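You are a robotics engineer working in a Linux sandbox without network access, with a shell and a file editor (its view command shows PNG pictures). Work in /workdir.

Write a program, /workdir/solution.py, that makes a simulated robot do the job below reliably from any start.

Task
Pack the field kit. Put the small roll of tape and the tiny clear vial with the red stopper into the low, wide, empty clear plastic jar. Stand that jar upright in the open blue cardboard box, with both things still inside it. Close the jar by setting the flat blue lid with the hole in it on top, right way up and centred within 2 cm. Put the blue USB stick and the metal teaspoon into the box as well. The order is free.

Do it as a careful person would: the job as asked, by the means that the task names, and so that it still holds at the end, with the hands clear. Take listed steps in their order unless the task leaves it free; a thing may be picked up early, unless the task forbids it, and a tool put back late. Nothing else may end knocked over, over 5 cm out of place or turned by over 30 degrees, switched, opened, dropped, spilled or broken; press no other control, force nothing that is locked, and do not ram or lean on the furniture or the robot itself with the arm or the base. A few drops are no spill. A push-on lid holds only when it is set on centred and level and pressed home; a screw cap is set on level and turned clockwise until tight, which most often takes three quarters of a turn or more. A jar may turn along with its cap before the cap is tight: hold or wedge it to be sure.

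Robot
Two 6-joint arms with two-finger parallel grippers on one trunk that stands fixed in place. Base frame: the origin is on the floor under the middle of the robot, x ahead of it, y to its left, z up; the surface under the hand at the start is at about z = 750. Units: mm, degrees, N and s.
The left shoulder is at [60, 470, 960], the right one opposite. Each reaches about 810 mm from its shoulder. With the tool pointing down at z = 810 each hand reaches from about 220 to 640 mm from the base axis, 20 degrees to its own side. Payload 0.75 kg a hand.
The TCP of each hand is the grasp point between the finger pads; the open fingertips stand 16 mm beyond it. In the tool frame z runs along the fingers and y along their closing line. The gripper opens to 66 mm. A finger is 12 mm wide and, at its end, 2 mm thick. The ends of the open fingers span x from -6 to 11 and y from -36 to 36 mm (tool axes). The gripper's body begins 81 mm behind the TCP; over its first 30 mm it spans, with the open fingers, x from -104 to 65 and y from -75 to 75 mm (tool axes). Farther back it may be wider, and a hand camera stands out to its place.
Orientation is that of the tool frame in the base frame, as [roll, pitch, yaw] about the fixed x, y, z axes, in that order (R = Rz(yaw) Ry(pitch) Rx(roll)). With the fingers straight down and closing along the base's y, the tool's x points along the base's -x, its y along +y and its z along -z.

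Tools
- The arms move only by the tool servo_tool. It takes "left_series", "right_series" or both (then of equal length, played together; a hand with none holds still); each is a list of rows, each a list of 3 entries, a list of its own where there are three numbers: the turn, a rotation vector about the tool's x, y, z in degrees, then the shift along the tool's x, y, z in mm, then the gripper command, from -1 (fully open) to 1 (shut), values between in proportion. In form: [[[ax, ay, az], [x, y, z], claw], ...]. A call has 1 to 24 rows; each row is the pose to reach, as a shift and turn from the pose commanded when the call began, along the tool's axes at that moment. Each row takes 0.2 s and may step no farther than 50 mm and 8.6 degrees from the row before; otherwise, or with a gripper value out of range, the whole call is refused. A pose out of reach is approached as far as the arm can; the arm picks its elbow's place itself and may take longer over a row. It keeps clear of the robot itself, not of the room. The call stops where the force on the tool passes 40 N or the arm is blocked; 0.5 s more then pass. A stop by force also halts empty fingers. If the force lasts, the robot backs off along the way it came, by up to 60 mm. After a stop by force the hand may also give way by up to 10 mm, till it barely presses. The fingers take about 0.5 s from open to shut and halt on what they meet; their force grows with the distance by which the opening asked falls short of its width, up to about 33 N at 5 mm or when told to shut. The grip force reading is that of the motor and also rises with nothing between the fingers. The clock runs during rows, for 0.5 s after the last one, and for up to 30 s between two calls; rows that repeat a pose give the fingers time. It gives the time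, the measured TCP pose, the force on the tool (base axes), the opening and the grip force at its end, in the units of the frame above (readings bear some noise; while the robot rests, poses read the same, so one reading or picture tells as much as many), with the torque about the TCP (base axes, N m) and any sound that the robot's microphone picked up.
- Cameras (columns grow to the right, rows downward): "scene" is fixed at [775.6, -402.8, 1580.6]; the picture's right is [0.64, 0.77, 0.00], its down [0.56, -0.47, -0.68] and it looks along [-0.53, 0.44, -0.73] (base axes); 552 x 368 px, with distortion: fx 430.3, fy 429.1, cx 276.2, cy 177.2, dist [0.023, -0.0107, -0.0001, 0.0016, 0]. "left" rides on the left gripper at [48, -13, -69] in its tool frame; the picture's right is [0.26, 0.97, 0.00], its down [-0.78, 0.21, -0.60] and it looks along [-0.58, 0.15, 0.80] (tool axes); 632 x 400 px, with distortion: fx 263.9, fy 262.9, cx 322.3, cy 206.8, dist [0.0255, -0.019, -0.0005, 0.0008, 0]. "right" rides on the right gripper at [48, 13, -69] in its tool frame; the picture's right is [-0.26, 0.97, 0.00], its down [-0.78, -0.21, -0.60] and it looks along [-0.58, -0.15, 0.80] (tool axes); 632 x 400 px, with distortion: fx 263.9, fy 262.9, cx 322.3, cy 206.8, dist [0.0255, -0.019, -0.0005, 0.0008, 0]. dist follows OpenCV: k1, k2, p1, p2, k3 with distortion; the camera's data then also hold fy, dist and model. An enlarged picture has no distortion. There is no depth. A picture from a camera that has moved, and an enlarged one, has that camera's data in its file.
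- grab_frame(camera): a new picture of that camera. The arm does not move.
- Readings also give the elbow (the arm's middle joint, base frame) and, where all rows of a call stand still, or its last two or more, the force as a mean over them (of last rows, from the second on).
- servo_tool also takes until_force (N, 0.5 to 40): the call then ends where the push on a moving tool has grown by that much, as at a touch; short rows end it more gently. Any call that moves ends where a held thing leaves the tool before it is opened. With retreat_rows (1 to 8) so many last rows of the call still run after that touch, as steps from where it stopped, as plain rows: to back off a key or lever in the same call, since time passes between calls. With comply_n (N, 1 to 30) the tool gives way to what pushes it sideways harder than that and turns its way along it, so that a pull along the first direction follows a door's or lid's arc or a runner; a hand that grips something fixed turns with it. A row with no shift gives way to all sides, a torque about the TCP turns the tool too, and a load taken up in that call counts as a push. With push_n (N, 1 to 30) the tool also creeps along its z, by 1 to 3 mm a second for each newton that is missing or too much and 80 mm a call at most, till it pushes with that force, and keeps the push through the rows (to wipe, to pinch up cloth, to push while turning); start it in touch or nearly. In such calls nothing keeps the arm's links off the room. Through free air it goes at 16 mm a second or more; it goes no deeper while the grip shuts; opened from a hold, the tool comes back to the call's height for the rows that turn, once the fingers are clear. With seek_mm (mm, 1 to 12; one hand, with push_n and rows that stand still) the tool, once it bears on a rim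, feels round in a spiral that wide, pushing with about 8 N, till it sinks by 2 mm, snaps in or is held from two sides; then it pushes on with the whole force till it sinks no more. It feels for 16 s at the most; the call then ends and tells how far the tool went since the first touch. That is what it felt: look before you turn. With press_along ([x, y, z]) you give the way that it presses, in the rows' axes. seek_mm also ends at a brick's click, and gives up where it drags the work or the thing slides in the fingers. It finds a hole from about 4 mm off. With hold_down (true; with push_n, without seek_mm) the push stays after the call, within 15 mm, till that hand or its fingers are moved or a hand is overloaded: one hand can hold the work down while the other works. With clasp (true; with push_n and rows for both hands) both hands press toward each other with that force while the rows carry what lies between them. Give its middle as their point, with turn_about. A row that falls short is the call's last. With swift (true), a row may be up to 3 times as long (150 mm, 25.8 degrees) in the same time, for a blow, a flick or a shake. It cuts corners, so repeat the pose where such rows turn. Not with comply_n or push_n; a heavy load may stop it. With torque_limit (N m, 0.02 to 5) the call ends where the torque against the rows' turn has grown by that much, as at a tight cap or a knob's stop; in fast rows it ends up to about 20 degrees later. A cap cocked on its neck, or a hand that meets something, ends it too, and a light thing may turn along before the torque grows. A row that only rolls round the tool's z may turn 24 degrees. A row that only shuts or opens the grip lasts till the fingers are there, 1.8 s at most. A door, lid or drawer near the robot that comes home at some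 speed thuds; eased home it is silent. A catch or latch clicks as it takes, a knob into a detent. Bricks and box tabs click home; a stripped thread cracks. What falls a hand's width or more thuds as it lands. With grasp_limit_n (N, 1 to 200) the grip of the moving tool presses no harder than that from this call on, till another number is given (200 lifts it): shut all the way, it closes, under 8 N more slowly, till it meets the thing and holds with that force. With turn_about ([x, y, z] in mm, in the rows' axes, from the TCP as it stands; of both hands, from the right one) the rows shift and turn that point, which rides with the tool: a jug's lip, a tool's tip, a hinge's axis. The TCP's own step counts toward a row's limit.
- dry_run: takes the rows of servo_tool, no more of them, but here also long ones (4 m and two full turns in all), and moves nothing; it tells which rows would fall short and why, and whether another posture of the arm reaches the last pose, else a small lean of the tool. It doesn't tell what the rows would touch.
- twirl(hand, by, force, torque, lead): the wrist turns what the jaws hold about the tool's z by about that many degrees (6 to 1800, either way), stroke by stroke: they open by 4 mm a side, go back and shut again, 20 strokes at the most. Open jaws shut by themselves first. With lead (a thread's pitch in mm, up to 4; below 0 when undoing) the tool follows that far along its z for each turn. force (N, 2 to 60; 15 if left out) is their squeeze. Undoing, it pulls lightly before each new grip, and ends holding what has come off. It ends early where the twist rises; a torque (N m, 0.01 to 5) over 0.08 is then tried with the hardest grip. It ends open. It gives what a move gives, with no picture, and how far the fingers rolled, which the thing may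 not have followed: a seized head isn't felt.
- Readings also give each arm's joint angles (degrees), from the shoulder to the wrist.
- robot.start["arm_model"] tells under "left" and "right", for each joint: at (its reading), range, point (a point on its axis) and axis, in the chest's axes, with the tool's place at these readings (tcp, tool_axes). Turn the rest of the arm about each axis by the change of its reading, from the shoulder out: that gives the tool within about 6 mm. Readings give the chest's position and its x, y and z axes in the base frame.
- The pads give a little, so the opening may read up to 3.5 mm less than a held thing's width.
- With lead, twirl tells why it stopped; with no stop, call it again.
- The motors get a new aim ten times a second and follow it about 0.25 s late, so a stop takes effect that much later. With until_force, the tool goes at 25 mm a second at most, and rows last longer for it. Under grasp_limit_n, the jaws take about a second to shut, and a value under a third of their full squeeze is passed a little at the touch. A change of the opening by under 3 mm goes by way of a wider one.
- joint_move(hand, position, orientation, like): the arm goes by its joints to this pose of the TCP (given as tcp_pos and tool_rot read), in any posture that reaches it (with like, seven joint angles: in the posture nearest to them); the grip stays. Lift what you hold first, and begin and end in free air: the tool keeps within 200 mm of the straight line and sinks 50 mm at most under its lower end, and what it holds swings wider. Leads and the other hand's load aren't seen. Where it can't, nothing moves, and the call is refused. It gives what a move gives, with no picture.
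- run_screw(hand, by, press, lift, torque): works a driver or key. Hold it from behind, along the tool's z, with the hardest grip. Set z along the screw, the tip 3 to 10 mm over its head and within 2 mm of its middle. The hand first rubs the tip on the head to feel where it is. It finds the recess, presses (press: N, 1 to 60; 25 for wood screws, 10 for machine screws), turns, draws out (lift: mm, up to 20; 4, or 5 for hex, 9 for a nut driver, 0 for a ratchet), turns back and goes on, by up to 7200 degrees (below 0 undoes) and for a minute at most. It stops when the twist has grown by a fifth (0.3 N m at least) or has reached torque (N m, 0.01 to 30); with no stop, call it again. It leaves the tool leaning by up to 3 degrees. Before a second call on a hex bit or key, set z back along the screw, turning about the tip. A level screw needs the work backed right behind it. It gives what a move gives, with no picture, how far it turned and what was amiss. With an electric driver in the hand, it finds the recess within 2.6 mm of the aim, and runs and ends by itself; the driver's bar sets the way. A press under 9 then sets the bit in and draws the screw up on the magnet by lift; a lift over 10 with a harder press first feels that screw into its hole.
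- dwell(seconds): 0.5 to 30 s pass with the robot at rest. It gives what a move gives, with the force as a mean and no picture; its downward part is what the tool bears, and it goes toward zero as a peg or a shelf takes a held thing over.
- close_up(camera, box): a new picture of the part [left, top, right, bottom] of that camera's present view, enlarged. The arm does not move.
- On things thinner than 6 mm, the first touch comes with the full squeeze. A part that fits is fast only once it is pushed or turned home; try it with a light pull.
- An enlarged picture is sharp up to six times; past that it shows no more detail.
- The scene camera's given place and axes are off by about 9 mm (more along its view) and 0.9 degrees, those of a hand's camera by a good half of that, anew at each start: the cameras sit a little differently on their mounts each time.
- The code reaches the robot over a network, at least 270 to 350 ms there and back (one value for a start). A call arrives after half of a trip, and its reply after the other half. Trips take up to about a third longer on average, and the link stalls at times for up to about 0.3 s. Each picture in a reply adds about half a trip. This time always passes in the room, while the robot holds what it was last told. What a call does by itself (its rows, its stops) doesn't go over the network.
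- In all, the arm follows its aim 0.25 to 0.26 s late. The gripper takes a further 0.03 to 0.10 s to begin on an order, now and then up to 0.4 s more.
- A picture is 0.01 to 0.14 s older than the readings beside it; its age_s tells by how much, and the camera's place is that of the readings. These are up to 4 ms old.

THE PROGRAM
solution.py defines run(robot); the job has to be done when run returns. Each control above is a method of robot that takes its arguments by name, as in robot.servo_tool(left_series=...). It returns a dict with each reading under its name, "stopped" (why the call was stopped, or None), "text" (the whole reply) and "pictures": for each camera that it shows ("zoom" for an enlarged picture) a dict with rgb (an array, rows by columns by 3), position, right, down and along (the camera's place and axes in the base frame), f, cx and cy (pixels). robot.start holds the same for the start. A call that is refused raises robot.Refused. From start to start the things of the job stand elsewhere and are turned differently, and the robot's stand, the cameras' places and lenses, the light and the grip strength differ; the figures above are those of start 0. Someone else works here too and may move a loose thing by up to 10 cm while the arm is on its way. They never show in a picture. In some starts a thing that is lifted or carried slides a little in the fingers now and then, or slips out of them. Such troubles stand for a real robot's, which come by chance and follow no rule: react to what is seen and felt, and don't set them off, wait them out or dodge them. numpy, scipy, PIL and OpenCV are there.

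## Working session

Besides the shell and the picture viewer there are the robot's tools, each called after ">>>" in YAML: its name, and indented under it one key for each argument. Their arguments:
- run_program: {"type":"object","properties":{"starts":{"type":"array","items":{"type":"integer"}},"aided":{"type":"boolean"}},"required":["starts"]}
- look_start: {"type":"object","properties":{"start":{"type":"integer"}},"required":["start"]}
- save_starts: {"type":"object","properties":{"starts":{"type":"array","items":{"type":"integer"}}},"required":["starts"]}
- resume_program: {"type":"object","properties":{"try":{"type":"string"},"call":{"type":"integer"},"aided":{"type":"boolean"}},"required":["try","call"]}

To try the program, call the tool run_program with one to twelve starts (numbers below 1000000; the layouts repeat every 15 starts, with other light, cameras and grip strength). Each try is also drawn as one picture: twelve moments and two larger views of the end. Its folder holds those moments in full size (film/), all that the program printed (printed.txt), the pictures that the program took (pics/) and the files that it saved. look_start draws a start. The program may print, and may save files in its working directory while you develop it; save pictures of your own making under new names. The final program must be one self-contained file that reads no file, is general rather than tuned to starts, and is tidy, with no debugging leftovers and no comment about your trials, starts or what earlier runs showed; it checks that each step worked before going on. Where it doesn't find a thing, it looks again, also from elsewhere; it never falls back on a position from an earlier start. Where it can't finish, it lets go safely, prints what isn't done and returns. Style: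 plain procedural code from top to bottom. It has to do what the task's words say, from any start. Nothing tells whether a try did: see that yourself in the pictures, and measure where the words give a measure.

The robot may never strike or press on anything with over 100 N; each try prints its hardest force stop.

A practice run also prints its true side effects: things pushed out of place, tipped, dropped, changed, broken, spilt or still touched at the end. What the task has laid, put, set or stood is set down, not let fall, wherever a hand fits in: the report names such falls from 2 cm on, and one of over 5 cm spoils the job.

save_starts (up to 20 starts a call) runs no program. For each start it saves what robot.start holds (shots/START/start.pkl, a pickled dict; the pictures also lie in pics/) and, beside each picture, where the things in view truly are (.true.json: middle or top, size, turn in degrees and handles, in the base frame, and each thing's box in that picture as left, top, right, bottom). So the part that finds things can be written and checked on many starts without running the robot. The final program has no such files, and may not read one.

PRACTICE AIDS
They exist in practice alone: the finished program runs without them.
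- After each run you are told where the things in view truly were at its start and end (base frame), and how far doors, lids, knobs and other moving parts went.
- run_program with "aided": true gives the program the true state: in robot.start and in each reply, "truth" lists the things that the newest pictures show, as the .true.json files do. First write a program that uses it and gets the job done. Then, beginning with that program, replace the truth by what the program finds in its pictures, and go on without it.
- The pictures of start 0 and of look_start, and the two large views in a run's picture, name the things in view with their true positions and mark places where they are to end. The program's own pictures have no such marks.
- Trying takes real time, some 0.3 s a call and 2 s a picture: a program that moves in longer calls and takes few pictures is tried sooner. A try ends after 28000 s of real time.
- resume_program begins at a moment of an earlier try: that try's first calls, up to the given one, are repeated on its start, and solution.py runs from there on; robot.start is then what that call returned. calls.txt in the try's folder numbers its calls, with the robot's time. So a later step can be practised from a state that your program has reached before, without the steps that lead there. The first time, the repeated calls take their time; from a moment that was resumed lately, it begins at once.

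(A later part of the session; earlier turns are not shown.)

```bash
cd /workdir; cat src/g_plan.py src/h_look.py
```

```text
# ---------------------------------------------------------------- choosing grips and places

def hand_points(opening):
    """Points on the outside of the fingers and of the gripper's body, in the tool frame."""
    points = [[x, y, -81] for x in (-104, -60, -20, 25, 65) for y in (-75, -25, 25, 75)]
    points += [[50, y, -55] for y in (-20, 20)]
    for back in (0, 7, 14, 21, 28, 35, 42, 50, 60, 75):
        thick = min(27, 2 + 0.45 * back + min(2, back / 5))
        section = (-1.7 - 0.15 * back, 0), (8 + 0.33 * back, 0), (-1.7 - 0.45 * back, thick), (8 + 0.2 * back, thick)
        points += [[x, side * (opening / 2 + y), 16 - back] for x, y in section for side in (1, -1)]
    return np.array(points)


def in_frame_of(thing, points):
    return (points - thing["at"]) @ turn(2, thing["yaw"])


def outside_by(part, local):
    """How far points, given in a thing's frame, lie outside of the outline of one of its parts."""
    x, y = np.abs(local[..., 0] - part[0]) - part[1], np.abs(local[..., 1]) - part[2]
    return np.hypot(np.maximum(x, 0), np.maximum(y, 0)) + np.minimum(np.maximum(x, y), 0) - part[3]


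def containers_around(point):
    return [name for name in WALL
            if name in things and outside_by(SHAPES[name][0], in_frame_of(things[name], point)) < 0]


def clearance(points, obstacles, hollow, radius=0.0):
    """The gap between each point and the obstacles. Hollow ones are taken from within."""
    gap = np.full(points.shape[:-1], 99.0)
    for name, thing in obstacles.items():
        local = in_frame_of(thing, points)
        for part in SHAPES[name]:
            aside = -outside_by(part, local) - WALL[name] if name in hollow else outside_by(part, local)
            gap = np.minimum(gap, corner_gap(aside - radius, local[..., 2] - part[4]))
    return gap


def tightness(gap):
    return np.maximum(10 - gap, 0) ** 2 / 4


def footprint(name, ats, yaws):
    """Discs that cover a thing's underside at these poses: their middles and their radii."""
    discs = np.array([[x, 0, 0, radius] for middle, half, _, radius, _ in SHAPES[name]
                      for x in np.linspace(middle - half, middle + half, int(half / 4) + 1)])
    return ats[:, None] + discs[:, :3] @ np.swapaxes(turn(2, yaws), 1, 2), discs[:, 3]


def neighbours(name, point):
    return {other: thing for other, thing in things.items() if other != name and length(thing["at"] - point) < 260}


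def is_round(name):
    return SHAPES[name][0][1] == 0


def present_poses(name):
    """The poses that describe a thing where it lies, any turn for a round one, with a cost of nought."""
    yaws = things[name]["yaw"] + (np.arange(0, 360, 10) if is_round(name) else np.zeros(1))
    return np.tile(things[name]["at"], (len(yaws), 1)), yaws, np.zeros(len(yaws))


def goal_poses(name):
    """Poses in which a thing may be let go, with a cost for each."""
    home = things[HOME[name]]
    if name == "lid":
        xs, ys, floor, drops = [0], [0], 49, [0]
    elif HOME[name] == "jar":
        xs = ys = range(-10, 11, 4)
        floor, drops = (26, [0]) if name == "vial" and is_packed("tape") else (6, [0, 4, 8])
    else:
        xs, ys, floor, drops = range(-68, 69, 8), range(-36, 37, 6), 2, [0] if name == "jar" else [0, 14]
    x, y, drop, yaws = (v.ravel() for v in np.meshgrid(xs, ys, drops, home["yaw"] + np.arange(0, 360, 12)))
    ats = home["at"] + np.c_[x, y, floor + drop] @ turn(2, home["yaw"]).T
    cost = drop * 0.7
    if name != "lid":
        middles, radii = footprint(name, ats, yaws)
        obstacles = {"jar": home} if HOME[name] == "jar" else neighbours(name, home["at"])
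        if HOME[name] == "box" and name != "jar" and not is_packed("jar"):
            places, _, costs = goal_poses("jar")
            obstacles["jar"] = {"at": places[np.argmin(costs)], "yaw": 0.0}
        cost = cost + tightness(clearance(middles, obstacles, [HOME[name]], radii).min(1))
    if name == "jar":
        reach = length(ats - shoulder("left"))
        cost = cost + (136 - np.abs(x) * 2 - np.abs(y)) / 2 + (reach - reach.min()) / 10
    if name == "vial" and is_packed("tape"):
        # It lies across the roll with its stopper beyond the edge, for the least push would pry that off.
        local = np.einsum("ni,nij->nj", ats - things["tape"]["at"], turn(2, yaws))
        cost = cost + 2 * np.abs(local[:, 0] - 7) + np.abs(local[:, 1]) / 2
    good = cost < cost.min() + 20
    return ats[good], yaws[good], cost[good]


def relay_poses(name):
    """Free poses on the table that both arms reach, with a cost for each."""
    x, y, yaws = (v.ravel() for v in np.meshgrid(range(260, 420, 15), range(-120, 121, 15), range(0, 360, 30)))
    ats = np.c_[x, y, np.full(len(x), TABLE)]
    middles, radii = footprint(name, ats, yaws)
    cost = tightness(clearance(middles, neighbours(name, ats.mean(0)), [], radii + 20).min(1))
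    cost += np.maximum(length(ats - shoulder("left")), length(ats - shoulder("right"))) / 4
    good = cost < cost.min() + 10
    return ats[good], yaws[good], cost[good] - cost.min()


def grips(name):
    """Tool poses in a thing's frame, either way round and leaning about the closing line, with a cost for each.

    At a higher cost, a long thing may be taken with the tool tipped sideways, and the spoon nearer its bowl.
    """
    point, depth = GRIPS[name][:2]
    shifts, tips = (0, 15) if name == "spoon" else (0,), (0,) if is_round(name) else (0, 12, -12)
    for lean, heading, shift, tip in itertools.product(range(-40, 41, 5), (0, 180), shifts, tips):
        R = turn(0, tip) @ pointing(heading, lean)
        end = np.add(point, [shift, 0, 0]) + R[:, 2] * (depth - 4.9 * abs(R[2, 0]) - abs(tip) / 8) / -R[2, 2]
        yield (end - R @ TIP, R), lean ** 2 / (60 if lean > 0 else 100) + shift + 2 * abs(tip)


def holding(grip, at, yaw):
    """The tool pose for a thing that is at a pose and in a grip."""
    return at + turn(2, yaw) @ grip[0], turn(2, yaw) @ grip[1]


def carrying(grip, at, yaw):
    """The tool pose for the same, with the thing lifted clear of all others."""
    return holding(grip, at * [1, 1, 0] + CARRY * UP, yaw)


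def best_poses(name, hand, grip, poses, opening):
    """The few of a thing's poses (cost, place, turn) in which a hand best holds it with a grip."""
    ats, yaws, cost = poses
    ps, Rs = holding(grip, ats, yaws)
    q = joints_for(hand, ps, Rs)
    fine = within_reach(hand, q, opening) & within_reach(hand, joints_for(hand, *carrying(grip, ats, yaws)), opening)
    q, site = q[fine], ats.mean(0)
    points = ps[fine, None] + hand_points(opening) @ np.swapaxes(Rs[fine], 1, 2)
    gap = clearance(points, neighbours(name, site), containers_around(site)).min(1)
    strain = np.maximum(0, [50 - q[:, 2], 30 - q[:, 4], np.abs(q[:, 3]) - 50, np.abs(q[:, 5]) - 150]) ** 2 / 40
    strain[0] += np.maximum(0, 40 - q[:, 2]) ** 2 / 4
    cost = cost[fine] + tightness(gap) + strain.sum(0) + np.abs(q[:, 5] - arms[hand]["q"][5]) / 100
    return [(cost[k], ats[fine][k], yaws[fine][k]) for k in np.argsort(cost)[:6]]


def can_carry(name, hand, grip, start, end):
    q = joints_for(hand, *carrying(grip, *start))
    return within_reach(hand, straight_path(hand, q, *carrying(grip, *end), 35), GRIPS[name][2]).all()


def plan(name, goals):
    """The cheapest way to take a thing to one of the goal poses: cost, hand, grip and the thing's turn. Or None."""
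    picks = [(cost, hand, grip, best_poses(name, hand, grip, present_poses(name), GRIPS[name][3]))
             for hand in SIDE for grip, cost in grips(name)]
    best = None
    for cost, hand, grip, starts in sorted((pick for pick in picks if pick[3]), key=lambda pick: pick[0] + pick[3][0][0]):
        if best and cost + starts[0][0] + goals[2].min() > best[0]:
            break
        for start, end in itertools.product(starts, best_poses(name, hand, grip, goals, GRIPS[name][2] + 4)):
            total = cost + start[0] + end[0]
            if (best is None or total < best[0]) and can_carry(name, hand, grip, start[1:], end[1:]):
                best = total, hand, grip, start[2]
    return best


def is_home(name):
    if name not in things or HOME[name] not in containers_around(things[name]["at"]):
        return False
    offset = things[name]["at"] - things[HOME[name]]["at"]
    return name != "lid" or length(offset[:2]) < 10 and offset[2] > 40


def is_packed(name):
    return name in set_by_hand and is_home(name)


# ---------------------------------------------------------------- keeping track of the things

LEAST_SCORE = {"box": 0.5, "jar": 0.47, "tape": 0.56, "lid": 0.6, "stick": 0.55, "vial": 0.62, "spoon": 0.52}


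def square(point, half):
    return point[0] - half, point[0] + half, point[1] - half, point[1] + half


def floors(name, views, point):
    """The levels on which a thing may stand at a point: in or on the jar, in the box, on the mat or on the cloth."""
    inside = containers_around(point) if name != "box" else []
    if "jar" in inside and HOME[name] == "jar":
        return things["jar"]["at"][2] + np.array({"lid": [45, 49], "tape": [4, 12], "vial": [4, 13, 22]}[name])
    if "box" in inside:
        return [TABLE + 2]
    mat = np.nan_to_num(colour_map(views, square(point, 40), [TABLE], "mat"))
    return [TABLE + 3 * (name != "box" and mat.mean() > 0.35)]


def best_of(name, found, leniency=0.0):
    good = [match for match in found if match["score"] > LEAST_SCORE[name] - leniency]
    return max(good, key=lambda match: match["score"], default=None)


def sighted(name, views, point, reach, levels=None):
    """The best match of a thing within reach of a point, or None. Within a short reach a weaker one will do."""
    window = square(point, reach + 35 + max(abs(part[0]) + np.hypot(*part[1:3]) + part[3] for part in SHAPES[name]))
    levels = floors(name, views, point) if levels is None else levels
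    found = [match for floor in levels for match in matches(name, views, window, floor, reach)]
    return best_of(name, found, 0.15 * (reach < 10))


def sighted_anywhere(name, views, window):
    """The best match of a thing in a window, with less trust in places that have been refuted. Or None."""
    rough = [match["at"] for match in matches(name, views, window, TABLE + 1) if match["at"][0] > 180][:3]
    found = [sighted(name, views, point, 15) for point in rough]
    if HOME.get(name) == "jar" and "jar" in things:
        found.append(sighted(name, views, things["jar"]["at"], 30))
    found = [match for match in found if match]
    for match in found:
        match["score"] -= 0.15 * sum(other == name and length(at - match["at"]) < 20 for other, at in refuted)
    return best_of(name, found)


def record(name, match):
    """Keeps a thing's new pose. What lies in a box that has been moved has gone with it."""
    if name == "box" and name in things:
        box = things["box"]
        swing = wrap(2 * (match["yaw"] - box["yaw"])) / 2
        if length(match["at"] - box["at"]) < 5 and abs(swing) < 3:
            return
        for other, thing in things.items():
            if other != "box" and "box" in containers_around(thing["at"]):
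                thing.update(at=match["at"] + turn(2, swing) @ (thing["at"] - box["at"]), yaw=thing["yaw"] + swing)
    things.setdefault(name, {}).update(at=match["at"], yaw=match["yaw"])


def forget(name):
    refuted.append((name, things.pop(name)["at"]))


def park(robot, hand):
    if length(where(hand)[0] - parking_pose(hand)[0]) > 60:
        travel(robot, hand, *parking_pose(hand))


def survey(robot, names):
    """Looks for things all over the table with the scene camera, the arms out of its way."""
    for hand in SIDE:
        park(robot, hand)
    views = [whitened(view) for view in scene_tiles(robot)]
    return {name: sighted_anywhere(name, views, WORK_AREA + np.array([-30, 0, 0, 0])) for name in names}


def can_reach(hand, p, R):
    return within_reach(hand, joints_for(hand, p, R))


def viewpoint(point, R, distance):
    """Where the TCP goes for a point to show between the fingers, at a distance or farther, clear of all things."""
    p = point - R @ [-25, 0, distance]
    return p + R[:, 2] * max(0, CLEAR - (p + R @ TIP)[2]) / R[2, 2]


def views_of(robot, point, distance, spins):
    """Yields one view of a point after another, each with the wrist spun differently, from a hand that reaches."""
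    for spin in spins:
        for lean in (0, 15, -15, 30, 45):
            poses = {hand: pointing(bearing(point - shoulder(hand)), lean, spin * SIDE[hand]) for hand in SIDE}
            hands = [hand for hand, R in poses.items() if can_reach(hand, viewpoint(point, R, distance), R)]
            if hands:
                hand = min(hands, key=lambda hand: length(point - shoulder(hand)))
                make_way(robot, hand)
                travel(robot, hand, viewpoint(point, poses[hand], distance), poses[hand])
                yield [whitened(photo(robot, hand))]
                break


def make_way(robot, hand):
    park(robot, "left" if hand == "right" else "right")


def search(robot, name):
    """Looks for a thing with the scene camera, then with the hands from all over the table, till a match is sure."""
    best = survey(robot, [name])[name]
    points = [at for other, at in refuted if other == name][-1:] + [thing["at"] for thing in (best, things.get("box")) if thing]
    points += [np.array([x, y, TABLE]) for y in (350, 175, 0, -175, -350) for x in (280, 440, 600)]
    for point in points:
        if best and best["score"] > LEAST_SCORE[name] + 0.1:
            break
        for views in views_of(robot, point, 130, [0]):
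            best = best_of(name, [match for match in (best, sighted_anywhere(name, views, square(point, 200))) if match])
    if best:
        record(name, best)
    return best is not None


def check_box(robot):
    """Follows the box with the scene camera. False if it isn't seen."""
    height, width = scene["view"]["rgb"].shape[:2]
    half = np.array([width, height]) / 5
    middle = np.clip(project(scene["view"], things["box"]["at"] + 25 * UP), half, [width, height] - half)
    match = sighted("box", [whitened(enlarged(robot, "scene", np.r_[middle - half, middle + half]))], things["box"]["at"], 130)
    if match:
        record("box", match)
    return match is not None
```

```bash
cd /workdir; cat src/i_steps.py src/y_begin.py src/z_run.py; cat tools/trace.py tools/lib.py tools/v.py
```

```text
# ---------------------------------------------------------------- picking up and setting down

def held_pose(hand):
    """The place and turn of the thing in a hand."""
    (p, R), grip = where(hand), arms[hand]["held"]["grip"]
    spin = R @ grip[1].T
    yaw = np.degrees(np.arctan2(spin[1, 0] - spin[0, 1], spin[0, 0] + spin[1, 1]))
    return p - spin @ grip[0], yaw


def grip_on(hand, at, yaw):
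    """The tool's present pose in the frame of a thing."""
    p, R = where(hand)
    return turn(2, -yaw) @ (p - at), turn(2, -yaw) @ R


def still_holds(hand):
    return arms[hand]["width"] > max(1.0, 0.5 * GRIPS[arms[hand]["held"]["name"]][2])


def lower(robot, hand, p, R):
    """Goes straight down to a pose in stages, taking fresh aim at each. False if something is in the way."""
    height = where(hand)[0][2] - p[2]
    move(robot, hand, p + height * UP, R, within=1.5)
    for stage in (50, 30, 10):
        if height > stage + 8 and move(robot, hand, p + stage * UP, R, speed=12, within=1.0 if stage == 10 else 3) > 6:
            return False
    return move(robot, hand, p, R, speed=5, touching=True) < 8


def draw_back(robot, hand):
    """Takes the empty fingers straight up, clear of all things, and opens them wide."""
    rise(robot, hand, CLEAR, speed=12)
    set_fingers(robot, hand, 66)


def has_moved(name, match, at, yaw):
    return length(match["at"] - at) > 12 or not is_round(name) and abs(wrap(match["yaw"] - yaw)) > 15


def look_again(robot, hand, name, reach):
    """Measures a thing anew with a hand's camera. False if it isn't seen near its place."""
    match = sighted(name, [whitened(photo(robot, hand))], things[name]["at"], reach)
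    if match:
        record(name, match)
    return match is not None


def reach_for(robot, name, hand, grip, yaw):
    """Brings the open fingers around a thing, looking at it from above and from close by. True if they get there."""
    thing = things[name]
    at, (over, R) = thing["at"], carrying(grip, thing["at"], yaw)
    p = viewpoint(at, R, 100)
    make_way(robot, hand)
    travel(robot, hand, p if can_reach(hand, p, R) else over + (CLEAR - CARRY) * UP, R)
    if not look_again(robot, hand, name, 30):
        forget(name)
        return False
    if has_moved(name, thing, at, yaw):
        return False
    at, yaw = thing["at"], yaw if is_round(name) else thing["yaw"]
    set_fingers(robot, hand, GRIPS[name][3], grasp_limit_n=20)
    move(robot, hand, *carrying(grip, at, yaw))
    if not lower(robot, hand, *holding(grip, at + (GRIPS[name][1] + 18) * UP, yaw)):
        return False
    match = sighted(name, [whitened(photo(robot, hand))], at, 8, [at[2]])
    if match and not has_moved(name, match, at, yaw):
        at = match["at"]
    elif not thing.get("doubted"):
        # It may just have been moved. If the next look from above still shows it here, that is trusted.
        thing["doubted"] = True
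        return False
    return lower(robot, hand, *holding(grip, at, yaw))


def pick_up(robot, name, hand, grip, yaw):
    """Grips a thing and lifts it. False, with the hand open and clear again, if the fingers don't find it."""
    if reach_for(robot, name, hand, grip, yaw):
        arms[hand]["held"] = {"name": name, "grip": grip}
        if set_fingers(robot, hand, 0) < GRIPS[name][2] + 6 and still_holds(hand):
            set_by_hand.discard(name)
            move(robot, hand, *carrying(grip, *held_pose(hand)), speed=15)
            return True
        arms[hand]["held"] = None
        set_fingers(robot, hand, max(GRIPS[name][3], arms[hand]["width"] + 8))
    draw_back(robot, hand)
    return False


def check_grip(robot, hand):
    """Corrects the grip if the hand's camera shows that the thing has slid along the pads."""
    name, (at, yaw), R = arms[hand]["held"]["name"], held_pose(hand), where(hand)[1]
    match = sighted(name, [whitened(photo(robot, hand), masked=name != "vial")], at, 12, [at[2]])
    if match and not has_moved(name, match, at, yaw):
        along = np.cross(R[:, 1], UP)
        slide = (match["at"] - at) @ along
        arms[hand]["held"]["grip"] = grip_on(hand, at + along * slide * (abs(slide) > 2.5 or name == "lid"), yaw)


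def check_jar(robot, hand):
    """Measures the jar under a hand, from beside it where the held thing hides it. False if it isn't seen."""
    if arms[hand]["held"]["name"] != "lid" and look_again(robot, hand, "jar", 12):
        return True
    start, R = where(hand)
    sides = [things["jar"]["at"] + 50 * UP - R @ [12, 100 * way * SIDE[hand], 100] for way in (1, -1)]
    seen = False
    for p in sorted(sides, key=lambda p: p[0] < 220):
        if not seen and still_holds(hand) and can_reach(hand, p, R):
            move(robot, hand, p, R, speed=25)
            seen = look_again(robot, hand, "jar", 30)
    move(robot, hand, start, R, speed=25)
    return seen


def best_end(hand, goals):
    """The place and turn among the goals to which the hand best takes what it holds, or None."""
    name, grip = arms[hand]["held"]["name"], arms[hand]["held"]["grip"]
    ends = best_poses(name, hand, grip, goals, GRIPS[name][2] + 4)
    return next((end[1:] for end in ends if end[0] < 150 and can_carry(name, hand, grip, held_pose(hand), end[1:])), None)


def let_go(robot, hand):
    """Opens the fingers no wider than needed and draws them up and away."""
    name, (at, yaw) = arms[hand]["held"]["name"], held_pose(hand)
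    things.setdefault(name, {}).update(at=at, yaw=yaw)
    arms[hand]["held"] = None
    set_fingers(robot, hand, arms[hand]["width"] + (12 if name in ("jar", "lid") else 6))
    draw_back(robot, hand)


def set_down(robot, hand, end):
    """Lowers the held thing to a pose and lets it go there. If something is in the way, lifts it again."""
    grip = arms[hand]["held"]["grip"]
    if lower(robot, hand, *holding(grip, *end)) and still_holds(hand):
        set_by_hand.add(arms[hand]["held"]["name"])
        let_go(robot, hand)
        return True
    move(robot, hand, *carrying(grip, *end), speed=12)
    return False


def take_home(robot, hand):
    """Carries the held thing to its container, following that if it is moved. True once the thing is set down."""
    name = arms[hand]["held"]["name"]
    for _ in range(4):
        end = best_end(hand, goal_poses(name))
        if end is None or not still_holds(hand):
            return False
        move(robot, hand, *carrying(arms[hand]["held"]["grip"], *end), speed=25)
        box, home = things["box"]["at"], things[HOME[name]]["at"]
        seen = still_holds(hand) and (HOME[name] == "box" or check_jar(robot, hand))
        if not (still_holds(hand) and check_box(robot)):
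            return False
        if length(things["box"]["at"] - box) > 0:
            continue
        if not seen:
            forget("jar")
            return False
        shift = things[HOME[name]]["at"] - home
        if length(shift) < 8:
            check_grip(robot, hand)
            if set_down(robot, hand, (end[0] + shift, end[1])):
                return True
    return False


def put_aside(robot, hand):
    """Sets the held thing down on a free spot of the table."""
    name = arms[hand]["held"]["name"]
    for _ in range(3):
        end = best_end(hand, relay_poses(name))
        if end is None or not still_holds(hand):
            break
        move(robot, hand, *carrying(arms[hand]["held"]["grip"], *end), speed=25)
        if still_holds(hand) and set_down(robot, hand, end):
            return
    if still_holds(hand):
        at, yaw = held_pose(hand)
        lower(robot, hand, *holding(arms[hand]["held"]["grip"], at * [1, 1, 0] + TABLE * UP, yaw))
    let_go(robot, hand)


def check_packed(robot, hand, name):
    """Looks where a thing that has been set down now is, from other sides too if need be."""
    point, R = things[name]["at"], where(hand)[1]
    p = viewpoint(point, R, 110)
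    if can_reach(hand, p, R):
        move(robot, hand, p, R)
    for views in itertools.chain([[whitened(photo(robot, hand))]], views_of(robot, point, 110, [0, 90, -90])):
        jar = name in ("tape", "vial") and sighted("jar", views, things["jar"]["at"], 20)
        match = sighted(name, views, point, 30)
        if jar:
            record("jar", jar)
        if match:
            record(name, match)
            return
    forget(name)


def pack(robot, name, attempt):
    """One attempt to get a thing into its container, by way of the table if no one hand can do it."""
    if not all(other in things or search(robot, other) for other in ("box", HOME[name], name)) or is_packed(name):
        return
    option = plan(name, goal_poses(name))
    direct = option is not None and option[0] < 60 + 30 * attempt
    option = option if direct else plan(name, relay_poses(name))
    if option is None:
        forget(name)
        return
    _, hand, grip, yaw = option
    if not pick_up(robot, name, hand, grip, yaw):
        return
    if direct and take_home(robot, hand):
        check_packed(robot, hand, name)
    elif still_holds(hand):
        put_aside(robot, hand)
    else:
        let_go(robot, hand)
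        forget(name)


def begin(robot):
    """Takes in the start, parks both arms and maps the cloth."""
    view = as_given(robot.start["pictures"]["scene"])
    scene.update(view=view, p=view["p"], R=view["R"], error=np.zeros(6), pairs=[])
    scene["casts"] = {camera: colour_cast(picture) for camera, picture in robot.start["pictures"].items()}
    for hand in SIDE:
        lag = np.array([[-0.17, 0.1, -0.17, -0.1, -0.25, -0.2], [0.17, 2.2, 0.8, 0.1, 0.35, 0.2]])
        arms[hand] = {"error": np.zeros(17), "tips": None, "lag": lag, "claw": -1.0, "held": None}
    note(robot.start)
    for hand, arm in arms.items():
        view, (p, R) = as_given(robot.start["pictures"][hand]), arm["read"]
        arm["mount"] = (view["p"] - p) @ R, R.T @ view["R"]
    for hand in SIDE:
        go_by_joints(robot, hand, *parking_pose(hand))
    note(robot.dwell(seconds=1.0))
    map_cloth(robot)



def next_thing(attempts):
    """The first thing that is still to be packed and can be, or None."""
    waiting = [name for name in HOME if not is_packed(name)]
    return next((name for name in waiting if attempts[name] < 10 and (name != "lid" or waiting == ["lid"])), None)


def run(robot):
    begin(robot)
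    for hand in SIDE:
        calibrate(robot, hand)
        park(robot, hand)
    for name, match in survey(robot, SHAPES).items():
        if match:
            record(name, match)
    attempts = dict.fromkeys(HOME, 0)
    while name := next_thing(attempts):
        attempts[name] += 1
        pack(robot, name, attempts[name])
    for hand in SIDE:
        park(robot, hand)
    missing = [name for name in HOME if not is_packed(name)]
    print("Not packed: " + ", ".join(missing) if missing else "The kit is packed.")

# ---- tracing (development only)
_DEPTH=[0]
_TRACE=open('trace.txt','w')
def _say(*a): print(' '*_DEPTH[0]+' '.join(str(x) for x in a),file=_TRACE,flush=True)
def _fmt(x):
    if isinstance(x,dict) and 'score' in x: return '%.2f %s y%.0f'%(x['score'],x['at'],x['yaw'])
    if isinstance(x,dict): return ' '.join('%s:%s'%(k,_fmt(v)) for k,v in x.items())
    if isinstance(x,tuple) and len(x)==4: return 'cost %.0f %s lean %.0f tip %.0f y%.0f'%(x[0],x[1],np.degrees(np.arcsin(-x[2][1][2,0])),np.degrees(np.arcsin(x[2][1][2,1])),x[3])
    if isinstance(x,tuple) and len(x)==2: return '%s y%.0f'%x
    return str(x)
def _trace(n,pre=False):
    f=globals()[n]
    def g(*a,**k):
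        names=[x for x in a if isinstance(x,str)]
        import inspect
        quiet=n=='sighted' and inspect.stack()[1].function in('sighted_anywhere','<listcomp>')
        if pre: print(n[0]+':'+''.join(names),end=' '); _say('>',n,*names,'call',_ROBOT[0].calls); _DEPTH[0]+=1
        try: r=f(*a,**k)
        finally:
            if pre: _DEPTH[0]-=1
        extra=''
        if n=='sighted':
            if r: extra='d%s'%(r['at']-a[2])
            extra+=' v%s'%a[1][0].get('n','')
        if n in('lower','let_go','pick_up'):
            h=[x for x in names if x in SIDE][0]; extra='w%.1f'%arms[h]['width']
            if n=='lower': extra+=' miss%s'%(where(h)[0]-a[2])
        if not quiet and not(pre and r is None): _say(n,*names,'=',_fmt(r),extra)
        return r
    globals()[n]=g
for _n in ('sighted','sighted_anywhere','plan','lower','let_go','calibrate','forget','pick_up','take_home','best_end'): _trace(_n)
for _n in ('pack','search','put_aside'): _trace(_n,True)
import glob,pickle,json,sys,os
sys.path.insert(0,'/workdir/tools')
from montage import montage
for f in sorted(glob.glob('/workdir/src/[a-y]_*.py')): exec(compile(open(f).read(),f,'exec'))
np.set_printoptions(precision=1,suppress=True,linewidth=200,floatmode='fixed')
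def load(run):
    d=pickle.load(open(glob.glob(f'/workdir/runs/{run}/log.pkl')[0],'rb'))
    for v in d['views']: v['rgb']=cv2.imdecode(v['rgb'],1)
    arms.clear(); arms.update(d['arms']); scene.clear(); scene.update(d['scene']); things.clear(); things.update(d['things'])
    return d
def recal(v):
    if v['camera']=='scene': v['p'],v['R']=scene_camera(scene['error'])
    else: v['p'],v['R']=hand_camera(v['camera'],v['q'],arms[v['camera']]['error'])
    return v
def show(name,im): cv2.imwrite(f'/workdir/view/{name}.png',np.clip(im,0,255).astype(np.uint8)[:,:,::-1])
def tile(ims,cols,scale=1.0,labels=None): return montage([np.ascontiguousarray(np.clip(i,0,255).astype(np.uint8)) for i in ims],cols,scale,labels)
from lib import *
d=load(sys.argv[1]); ns=[int(x) for x in sys.argv[2].split(',')]
show('a',tile([d['views'][n]['rgb'] for n in ns],min(3,len(ns)) if len(ns)!=4 else 2,float(sys.argv[3]) if len(sys.argv)>3 else 0.85,['%d %s call %d'%(n,d['views'][n]['camera'],d['views'][n]['call']) for n in ns]))
```

```bash
cd /workdir; cat tools/dbg_tail.py; ls runs | tail -40; ls; cat runs/011_start39/trace.txt | head -120
```

```text
# ================= development only =================
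import pickle as _pickle, time as _time, copy as _copy
_LOG=[]; _VIEWS=[]; _TRUTH={}; _ROBOT=[None]
def _wrap_views():
    global corrected
    inner=corrected
    def logged(camera,picture):
        v=inner(camera,picture)
        import inspect
        st=[f.function for f in inspect.stack()[1:7]]
        v["n"]=len(_VIEWS); _VIEWS.append(dict(v,call=_ROBOT[0].calls,n=len(_VIEWS),stack=st,truth=_copy.deepcopy(_TRUTH),tools={h:(where(h),arms[h]['width']) for h in arms},things=_copy.deepcopy(things),time=_TRUTH.get('_t')))
        return v
    corrected=logged
class _Spy:
    def __init__(s,r): s.r=r; s.start=r.start; s.Refused=r.Refused; s.calls=0; s._t(r.start)
    def _t(s,rep):
        if 'time_s' in rep: _TRUTH['_t']=rep['time_s']
        for t in rep.get('truth',[]) or []: _TRUTH[t['name']]=dict(t,at=s.calls)
    def __getattr__(s,n):
        f=getattr(s.r,n)
        def g(**kw):
            rep=f(**kw); s.calls+=1; s._t(rep)
            if rep.get('stopped'): print('!!',s.calls,rep['stopped'][:40]); _say('!! stopped',s.calls,n,rep['stopped'])
            for k in rep:
                if 'sound' in k or 'short' in k or 'hear' in k or 'reach' in k: print('!!',s.calls,k[:24],str(rep[k])[:40]); _say('!!',s.calls,k,rep[k])
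            _LOG.append((n,{k:v for k,v in kw.items() if 'series' not in k},rep.get('text')))
            return rep
        return g
_run=run
def run(robot):
    np.set_printoptions(precision=1,suppress=True,linewidth=200,floatmode='fixed')
    _wrap_views(); spy=_Spy(robot); _ROBOT[0]=spy
    try: _run(spy)
    finally:
        for v in _VIEWS: v['rgb']=cv2.imencode('.png',v['rgb'])[1]
        _pickle.dump(dict(views=_VIEWS,log=_LOG,arms=arms,scene=scene,things=things),open('log.pkl','wb'))
002_start0
003_start0
003_start8
004_start0
004_start3
005_start0
005_start5
006_start16
006_start17
006_start19
006_start21
006_start22
006_start24
006_start25
006_start26
006_start27
006_start28
007_start30
007_start31
008_start32
008_start33
008_start34
008_start35
008_start36
008_start37
009_start36
010_start36
011_start38
011_start39
011_start40
011_start41
011_start42
011_start43
011_start44
011_start47
011_start51
__pycache__
old
pics
runs
shots
solution.py
src
start0
tools
view
calibrate left = True 
calibrate right = True 
sighted_anywhere box = 0.98 [315.1 -59.9 750.0] y172 
sighted_anywhere jar = 0.71 [564.0 184.2 753.0] y0 
sighted_anywhere tape = 0.94 [260.0 330.2 750.0] y0 
sighted_anywhere lid = 0.92 [366.5 106.5 750.0] y0 
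sighted_anywhere vial = 0.98 [483.0 154.8 753.0] y91 
sighted_anywhere stick = 0.84 [366.5 206.0 750.0] y105 
sighted_anywhere spoon = 0.66 [ 252.2 -298.8  750.0] y330 
> pack spoon call 59
 plan spoon = cost 1 right lean -5 tip 0 y330 
 sighted spoon = 0.73 [ 255.8 -300.0  750.0] y335 d[ 3.5 -1.2  0.0] v26
 lower right = True w26.1 miss[0.3 0.4 0.3]
 sighted spoon = 0.71 [ 250.8 -299.5  750.0] y331 d[-5.0  0.5  0.0] v27
 lower right = True w26.1 miss[-0.1  0.1  0.5]
 pick_up spoon right = True w5.6
 best_end right = [333.4 -74.4 752.0] y376 
 sighted box = 0.75 [315.0 -60.0 750.0] y173 d[-0.1 -0.1  0.0] v28
 sighted spoon = None  v29
 lower right = True w5.6 miss[-0.4 -0.4  0.2]
 let_go right = None w65.3
 take_home right = True 
 sighted spoon = 0.96 [334.0 -73.8 752.0] y16 d[ 1.0  1.0 -0.2] v30
> pack stick call 91
 plan stick = cost 13 left lean 0 tip 0 y105 
 sighted stick = 0.80 [366.5 206.2 750.0] y104 d[0.0 0.2 0.0] v31
 lower left = True w41.6 miss[0.0 0.0 0.0]
 sighted stick = 0.80 [366.5 206.0 750.0] y103 d[ 0.0 -0.2  0.0] v32
 lower left = True w41.6 miss[-0.9  0.2  0.3]
 pick_up stick left = True w17.0
 best_end left = [314.3 -35.6 752.0] y460 
 sighted box = 0.82 [315.0 -60.0 750.0] y173 d[-0.1 -0.1  0.0] v33
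 sighted stick = 0.67 [313.9 -35.8 824.2] y99 d[-0.8 -0.2  0.0] v34
 lower left = False w17.0 miss[-0.7  1.8 42.6]
 best_end left = [314.3 -35.6 752.0] y460 
 sighted box = 0.81 [315.0 -60.0 750.0] y173 d[-0.1 -0.1  0.0] v35
 sighted stick = 0.69 [313.4 -34.6 820.9] y99 d[-0.2  0.2  0.0] v36
 lower left = True w17.0 miss[-0.3  0.4  1.1]
 let_go left = None w66.3
 take_home left = True 
 sighted stick = 0.79 [316.2 -47.8 752.0] y280 d[  2.2 -12.7  -1.1] v37
> pack jar call 137
 plan jar = cost 22 left lean 0 tip 0 y350 
 sighted jar = 0.80 [564.0 184.8 753.0] y0 d[0.0 0.5 0.0] v38
 lower left = True w21.6 miss[ 0.5  0.0 -1.0]
 sighted jar = 0.87 [563.5 185.0 753.0] y0 d[-0.5  0.2  0.0] v39
 lower left = True w21.6 miss[-0.8  0.3  0.9]
 pick_up jar left = True w2.5
 best_end left = [265.1 -41.2 752.0] y292 
 sighted box = 0.86 [315.0 -59.7 750.0] y172 d[-0.1  0.1  0.0] v40
 sighted jar = 0.60 [267.1 -41.3 824.5] y0 d[ 3.0 -0.7  0.0] v41
 lower left = True w2.5 miss[ 0.4 -0.2  3.2]
 let_go left = None w65.4
 take_home left = True 
 sighted jar = 0.76 [267.9 -42.2 752.0] y0 d[ 2.2 -0.8 -3.1] v42
> pack tape call 175
 plan tape = cost 35 left lean 0 tip 0 y150 
 sighted tape = 0.70 [259.0 331.0 750.0] y0 d[-1.0  0.8  0.0] v43
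 lower left = True w26.7 miss[-1.5 -0.5 -0.2]
 sighted tape = None  v44
 pick_up tape left = False w65.5
> pack tape call 188
 plan tape = cost 35 left lean 0 tip 0 y150 
 sighted tape = None  v45
 forget tape = None 
 pick_up tape left = False w65.5
> pack tape call 191
 > search tape call 191
  sighted_anywhere tape = 0.92 [290.8 382.5 750.0] y0 
 search tape = True 
 plan tape = cost 35 left lean 0 tip 0 y160 
 sighted tape = None  v52
 forget tape = None 
 pick_up tape left = False w65.5
> pack tape call 201
 > search tape call 201
  sighted_anywhere tape = 0.77 [290.8 382.5 750.0] y0 
 search tape = True 
 plan tape = cost 35 left lean 0 tip 0 y160 
 sighted tape = None  v59
 forget tape = None 
 pick_up tape left = False w65.5
> pack tape call 211
 > search tape call 211
  sighted_anywhere tape = 0.62 [291.0 382.5 750.0] y0 
  sighted_anywhere tape = None 
  sighted_anywhere tape = None 
  sighted_anywhere tape = None 
  sighted_anywhere tape = None 
  sighted_anywhere tape = None 
  sighted_anywhere tape = None 
  sighted_anywhere tape = None 
  sighted_anywhere tape = None 
  sighted_anywhere tape = None 
  sighted_anywhere tape = None 
  sighted_anywhere tape = None 
  sighted_anywhere tape = None 
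  sighted_anywhere tape = None 
  sighted_anywhere tape = None 
  sighted_anywhere tape = None 
  sighted_anywhere tape = None 
  sighted_anywhere tape = None 
  sighted_anywhere tape = None 
 search tape = True 
 plan tape = cost 35 left lean 0 tip 0 y160 
 sighted tape = None  v84
 forget tape = None 
 pick_up tape left = False w65.5
> pack tape call 263
 > search tape call 263
  sighted_anywhere tape = None 
  sighted_anywhere tape = None 
  sighted_anywhere tape = None 
  sighted_anywhere tape = None 
  sighted_anywhere tape = None 
  sighted_anywhere tape = None 
  sighted_anywhere tape = None 
  sighted_anywhere tape = None 
  sighted_anywhere tape = None 
  sighted_anywhere tape = None 
```

```bash
cd /workdir/tools; cat t21.py t22.py bench.py bench2.py calls.py; python3 v.py 011_start39 52,59 1.0
```

```text
from lib import *
for run,ns in (('007_start30',(47,53)),('007_start31',(61,67))):
    d=load(run)
    for n in ns:
        v=d['views'][n]; things.clear(); things.update(v['things']); at=things['jar']['at']
        ms=matches('jar',[whitened(v)],square(at,100),at[2])
        print(run,n,['%.2f %s'%(m['score'],(m['at']-at)[:2]) for m in ms[:3]])
from lib import *
for run in sorted(glob.glob('../runs/00[78]_*')):
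    d=load(run.split('/')[-1]); out=[]
    for v in d['views']:
        if v['camera']!='scene' and 28<v['width']<36 and 'spoon' in v['things'] and length(v['tools'][v['camera']][0][0]-v['things']['spoon']['at'])<60:
            at=v['things']['spoon']['at']; s=''
            for masked in (True,False):
                ms=[m for m in matches('spoon',[whitened(v,masked)],square(at,115),at[2])]
                g=[m for m in ms if length(m['at']-at)<8]; b=[m for m in ms if length(m['at']-at)>25]
                s+=' %.2f/%.2f'%(g[0]['score'] if g else 0,b[0]['score'] if b else 0)
            out.append('v%d'%v['n']+s)
    print(run[-7:],out[:4])
from lib import *
import time
NAMES={'box':'open kit box','jar':'collecting jar','tape':'tape roll','lid':'jar lid','stick':'usb stick','spoon':'teaspoon','vial':'small vial'}
def true_pose(truth,name):
    t=truth.get(NAMES[name])
    if name=='vial' and not t and 'vial stopper' in truth:
        return np.array(truth['vial stopper']['centre'])-[0,21,5],90.
    if not t: return None
    at=np.array(t['centre'][:2]+[t['foot_top_z'][0]],float); yaw=t['yaw']
    if name=='vial':
        yaw=90.
        if 'vial stopper' in truth and truth['vial stopper']['at']==t['at']: yaw=bearing(np.array(truth['vial stopper']['centre'])-t['centre'])
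        at[:2]+=4*np.array([np.cos(np.radians(yaw)),np.sin(np.radians(yaw))])
    if name=='spoon': at[2]=round(t['centre'][2]-7)
    return at,yaw
def prep(run):
    d=load(run)
    if 'casts' not in scene:
        scene['casts']={}
        for c in ('scene','left','right'):
            vs=[v for v in d['views'] if v['camera']==c]
            scene['casts'][c]=colour_cast(scene['view'] if c=='scene' else vs[0])
    for v in d['views']:
        recal(v)
        if v['camera']!='scene': v.setdefault('width',v['tools'][v['camera']][1])
    return d
def first_truth(d):
    T={}
    for v in d['views'][::-1]:
        if 'tag' not in v and not ({'put','look'}&set(v['stack'])) and v['n']<30: T.update(v['truth'])
    return T
def report(name,ms,tp,tol=22):
    good=[m for m in ms if length((m['at']-tp[0])[:2])<tol]; bad=[m for m in ms if length((m['at']-tp[0])[:2])>=tol]
    s='%s '%name
    if good:
        g=good[0]; dy=wrap(g['yaw']-tp[1]) if name in('stick','spoon','vial') else (wrap(2*(g['yaw']-tp[1]))/2 if name=='box' else 0)
        s+='%.2f(%.0f,%.0f%s)'%(g['score'],*(g['at']-tp[0])[:2],',%.0f'%dy if dy else '')
    else: s+='MISS'
    s+='/%.2f'%(bad[0]['score'] if bad else 0)
    if bad and (not good or bad[0]['score']>good[0]['score']): s+='!!'
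    return s
RUNS=sorted(f.split('/')[-1] for f in glob.glob('../runs/00[456]_*') if '004_start0' not in f)
if __name__=='__main__':
    names=sys.argv[1].split(',') if len(sys.argv)>1 else list(NAMES)
    for run in RUNS:
        d=prep(run); T=first_truth(d); t0=time.time()
        tiles=[whitened(v) for v in d['views'] if v['camera']=='scene' and 'map_cloth' in v['stack']]
        out=[]
        for name in names:
            tp=true_pose(T,name)
            if tp: out.append(report(name,matches(name,tiles,(120,760,-500,520),tp[0][2]),tp))
        print(run[4:],' '.join(out),'%.0fs'%(time.time()-t0),flush=True)
from bench import *
def vis(v,p):
    uv=project(v,p); return in_picture(v,uv,25) and not np.isnan(v['rgb'][int(uv[1]),int(uv[0]),0]) and length(p-v['p'])<330
names=sys.argv[1].split(',')
for name in names:
  out=[]
  for run in (sys.argv[2].split(',') if len(sys.argv)>2 else RUNS):
    d=prep(run); T=first_truth(d); out.append('|'+run[9:])
    for v in d['views']:
        if v['camera']=='scene': continue
        tag=v.get('tag')
        if tag and tag[1] not in('hover','carried','left'): continue
        tp=true_pose(v['truth'] if tag else T,name)
        if not tp: continue
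        w=whitened(v); at=tp[0]
        if not vis(w,at+UP*SHAPES[name][0][4]): continue
        r=130 if name in('box','spoon') else 100
        ms=matches(name,[w],(at[0]-r,at[0]+r,at[1]-r,at[1]+r),at[2])
        out.append(('%d%s:'%(v['n'],tag[0][:2]+tag[1][0] if tag else ''))+report(name,ms,tp).split()[1])
  print(name,' '.join(out),flush=True)
import pickle,re,sys
d=pickle.load(open(f'/workdir/runs/{sys.argv[1]}/log.pkl','rb')); h=sys.argv[2]
for i in range(int(sys.argv[3])-1,int(sys.argv[4])):
    t=d['log'][i][2]
    print(i+1,d['log'][i][0],' '.join(re.findall(h+r'_(?:tcp_pos|tool_rot|force|grip_width|joint angles): ([^\n]*)',t)), [l[:110] for l in t.split('\n') if 'heard' in l or 'stopped' in l or 'short' in l])
print(d['arms'][h]['lag'].round(2), d['arms'][h]['error'].round(1))
```

View /workdir/view/a.png

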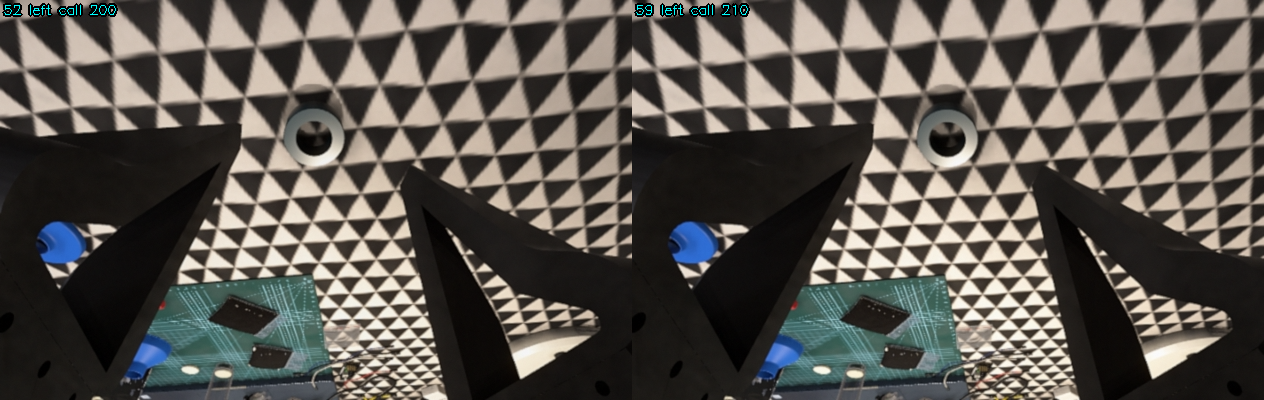

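```bash
cd /workdir; ls runs/011_start40 runs/011_start40/film; grep -n "pack lid" runs/011_start40/trace.txt | head -3; awk '/pack lid/{f=1} f' runs/011_start40/trace.txt | head -40; awk '/pack lid/{f=1} f' runs/011_start44/trace.txt | head -70
```

```text
runs/011_start40:
calls.txt
film
film.png
log.pkl
pics
printed.txt
solution.py
trace.txt

runs/011_start40/film:
00_0s.png
01_56s.png
02_93s.png
03_161s.png
04_259s.png
05_410s.png
06_564s.png
07_828s.png
08_977s.png
09_1205s.png
10_1414s.png
11_1681s.png
98:> pack lid call 258
111:> pack lid call 293
132:> pack lid call 339
> pack lid call 258
 plan lid = cost 0 right lean 0 tip 0 y30 
 sighted lid = 0.97 [230.5  71.5 750.0] y0 d[-1.0 -0.5  0.0] v68
 lower right = True w53.6 miss[-0.6 -2.2 -2.5]
 sighted lid = 0.99 [230.5  71.8 750.0] y0 d[0.0 0.2 0.0] v69
 lower right = True w53.6 miss[0.1 0.5 1.2]
 pick_up lid right = True w31.5
 best_end right = [266.5 -66.3 801.0] y24 
 !! stopped 287 servo_tool stopped in row 7 (right hand): the held thing left the tool; the commanded pose is now the measured one
 sighted jar = 0.57 [266.0 -66.0 752.0] y0 d[-0.5  0.2  0.0] v70
 take_home right = False 
 let_go right = None w65.6
 forget lid = None 
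> pack lid call 293
 > search lid call 293
  sighted_anywhere lid = None 
  sighted_anywhere lid = None 
  sighted_anywhere lid = None 
  sighted_anywhere lid = None 
  sighted_anywhere lid = None 
  sighted_anywhere lid = None 
  sighted_anywhere lid = None 
  sighted_anywhere lid = None 
  sighted_anywhere lid = None 
  sighted_anywhere lid = None 
  sighted_anywhere lid = None 
  sighted_anywhere lid = None 
  sighted_anywhere lid = None 
  sighted_anywhere lid = None 
  sighted_anywhere lid = None 
  sighted_anywhere lid = None 
  sighted_anywhere lid = None 
  sighted_anywhere lid = None 
 search lid = False 
> pack lid call 339
 > search lid call 339
  sighted_anywhere lid = None 
  sighted_anywhere lid = None 
  sighted_anywhere lid = None 
  sighted_anywhere lid = None 
> pack lid call 233
 plan lid = cost 0 left lean 0 tip 0 y30 
 sighted lid = 0.95 [244.0 134.2 750.0] y0 d[0.5 0.2 0.0] v55
 lower left = True w54.2 miss[0.3 0.2 0.7]
 sighted lid = 0.97 [243.5 134.0 750.0] y0 d[-0.5 -0.2  0.0] v56
 lower left = True w54.2 miss[ 0.1 -0.2  0.0]
 pick_up lid left = True w31.1
 best_end left = [268.5 -58.2 801.0] y24 
 sighted jar = None  v57
 sighted box = 0.81 [316.3 -72.0 750.0] y-0 d[ 0.1 -0.1  0.0] v58
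 forget jar = None 
 take_home left = False 
 > put_aside left call 258
  best_end left = [260.0  60.0 750.0] y30 
  lower left = True w31.1 miss[-0.3  0.3  0.5]
  let_go left = None w65.6
> pack jar call 269
 > search jar call 269
  sighted_anywhere jar = None 
  sighted_anywhere jar = 0.57 [268.0 -57.9 752.0] y0 
 search jar = True 
> pack lid call 280
 plan lid = cost 0 right lean 0 tip 0 y70 
 sighted lid = 0.96 [258.2  60.2 750.0] y0 d[-1.5  0.0 -0.5] v67
 lower right = True w53.6 miss[ 0.0 -1.0  1.9]
 sighted lid = None  v68
 pick_up lid right = False w65.7
> pack lid call 295
 plan lid = cost 0 right lean 0 tip 0 y70 
 sighted lid = None  v69
 forget lid = None 
 pick_up lid right = False w65.7
> pack lid call 298
 > search lid call 298
  sighted_anywhere lid = 0.96 [334.8  58.0 750.0] y0 
 search lid = True 
 plan lid = cost 0 left lean 0 tip 0 y300 
 sighted lid = 0.97 [334.8  58.2 750.0] y0 d[0.0 0.2 0.0] v77
 lower left = True w53.8 miss[ 0.4  1.1 -2.3]
 sighted lid = 0.98 [334.8  58.0 750.0] y0 d[ 0.0 -0.2  0.0] v78
 lower left = True w53.8 miss[ 0.2  0.6 -1.5]
 pick_up lid left = True w31.5
 best_end left = [268.0 -57.9 801.0] y288 
 sighted box = 0.81 [316.8 -72.0 750.0] y-0 d[ 0.6 -0.1  0.0] v79
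 forget jar = None 
 take_home left = False 
 > put_aside left call 332
  best_end left = [260.0  60.0 750.0] y300 
  lower left = True w31.5 miss[-0.1  0.3 -0.4]
  let_go left = None w65.6
> pack jar call 343
 > search jar call 343
  sighted_anywhere jar = None 
  sighted_anywhere jar = None 
  sighted_anywhere jar = None 
  sighted_anywhere jar = None 
  sighted_anywhere jar = None 
  sighted_anywhere jar = None 
  sighted_anywhere jar = None 
  sighted_anywhere jar = None 
  sighted_anywhere jar = None 
  sighted_anywhere jar = None 
  sighted_anywhere jar = None 
  sighted_anywhere jar = None 
  sighted_anywhere jar = None 
  sighted_anywhere jar = None 
  sighted_anywhere jar = None 
  sighted_anywhere jar = None 
  sighted_anywhere jar = None 
  sighted_anywhere jar = None 
```

```bash
cd /workdir/tools; python3 v.py 011_start40 69,70 1.0; cp ../view/a.png ../view/b.png; python3 v.py 011_start44 54,57 1.0; ls ../runs/011_start40/pics | sed -n 68,82p
```

```text
088_right.png
096_right.json
096_right.png
110_zoom.json
110_zoom.png
111_right.json
111_right.png
124_right.json
124_right.png
128_right.json
128_right.png
139_right.json
139_right.png
144_right.json
144_right.png
```

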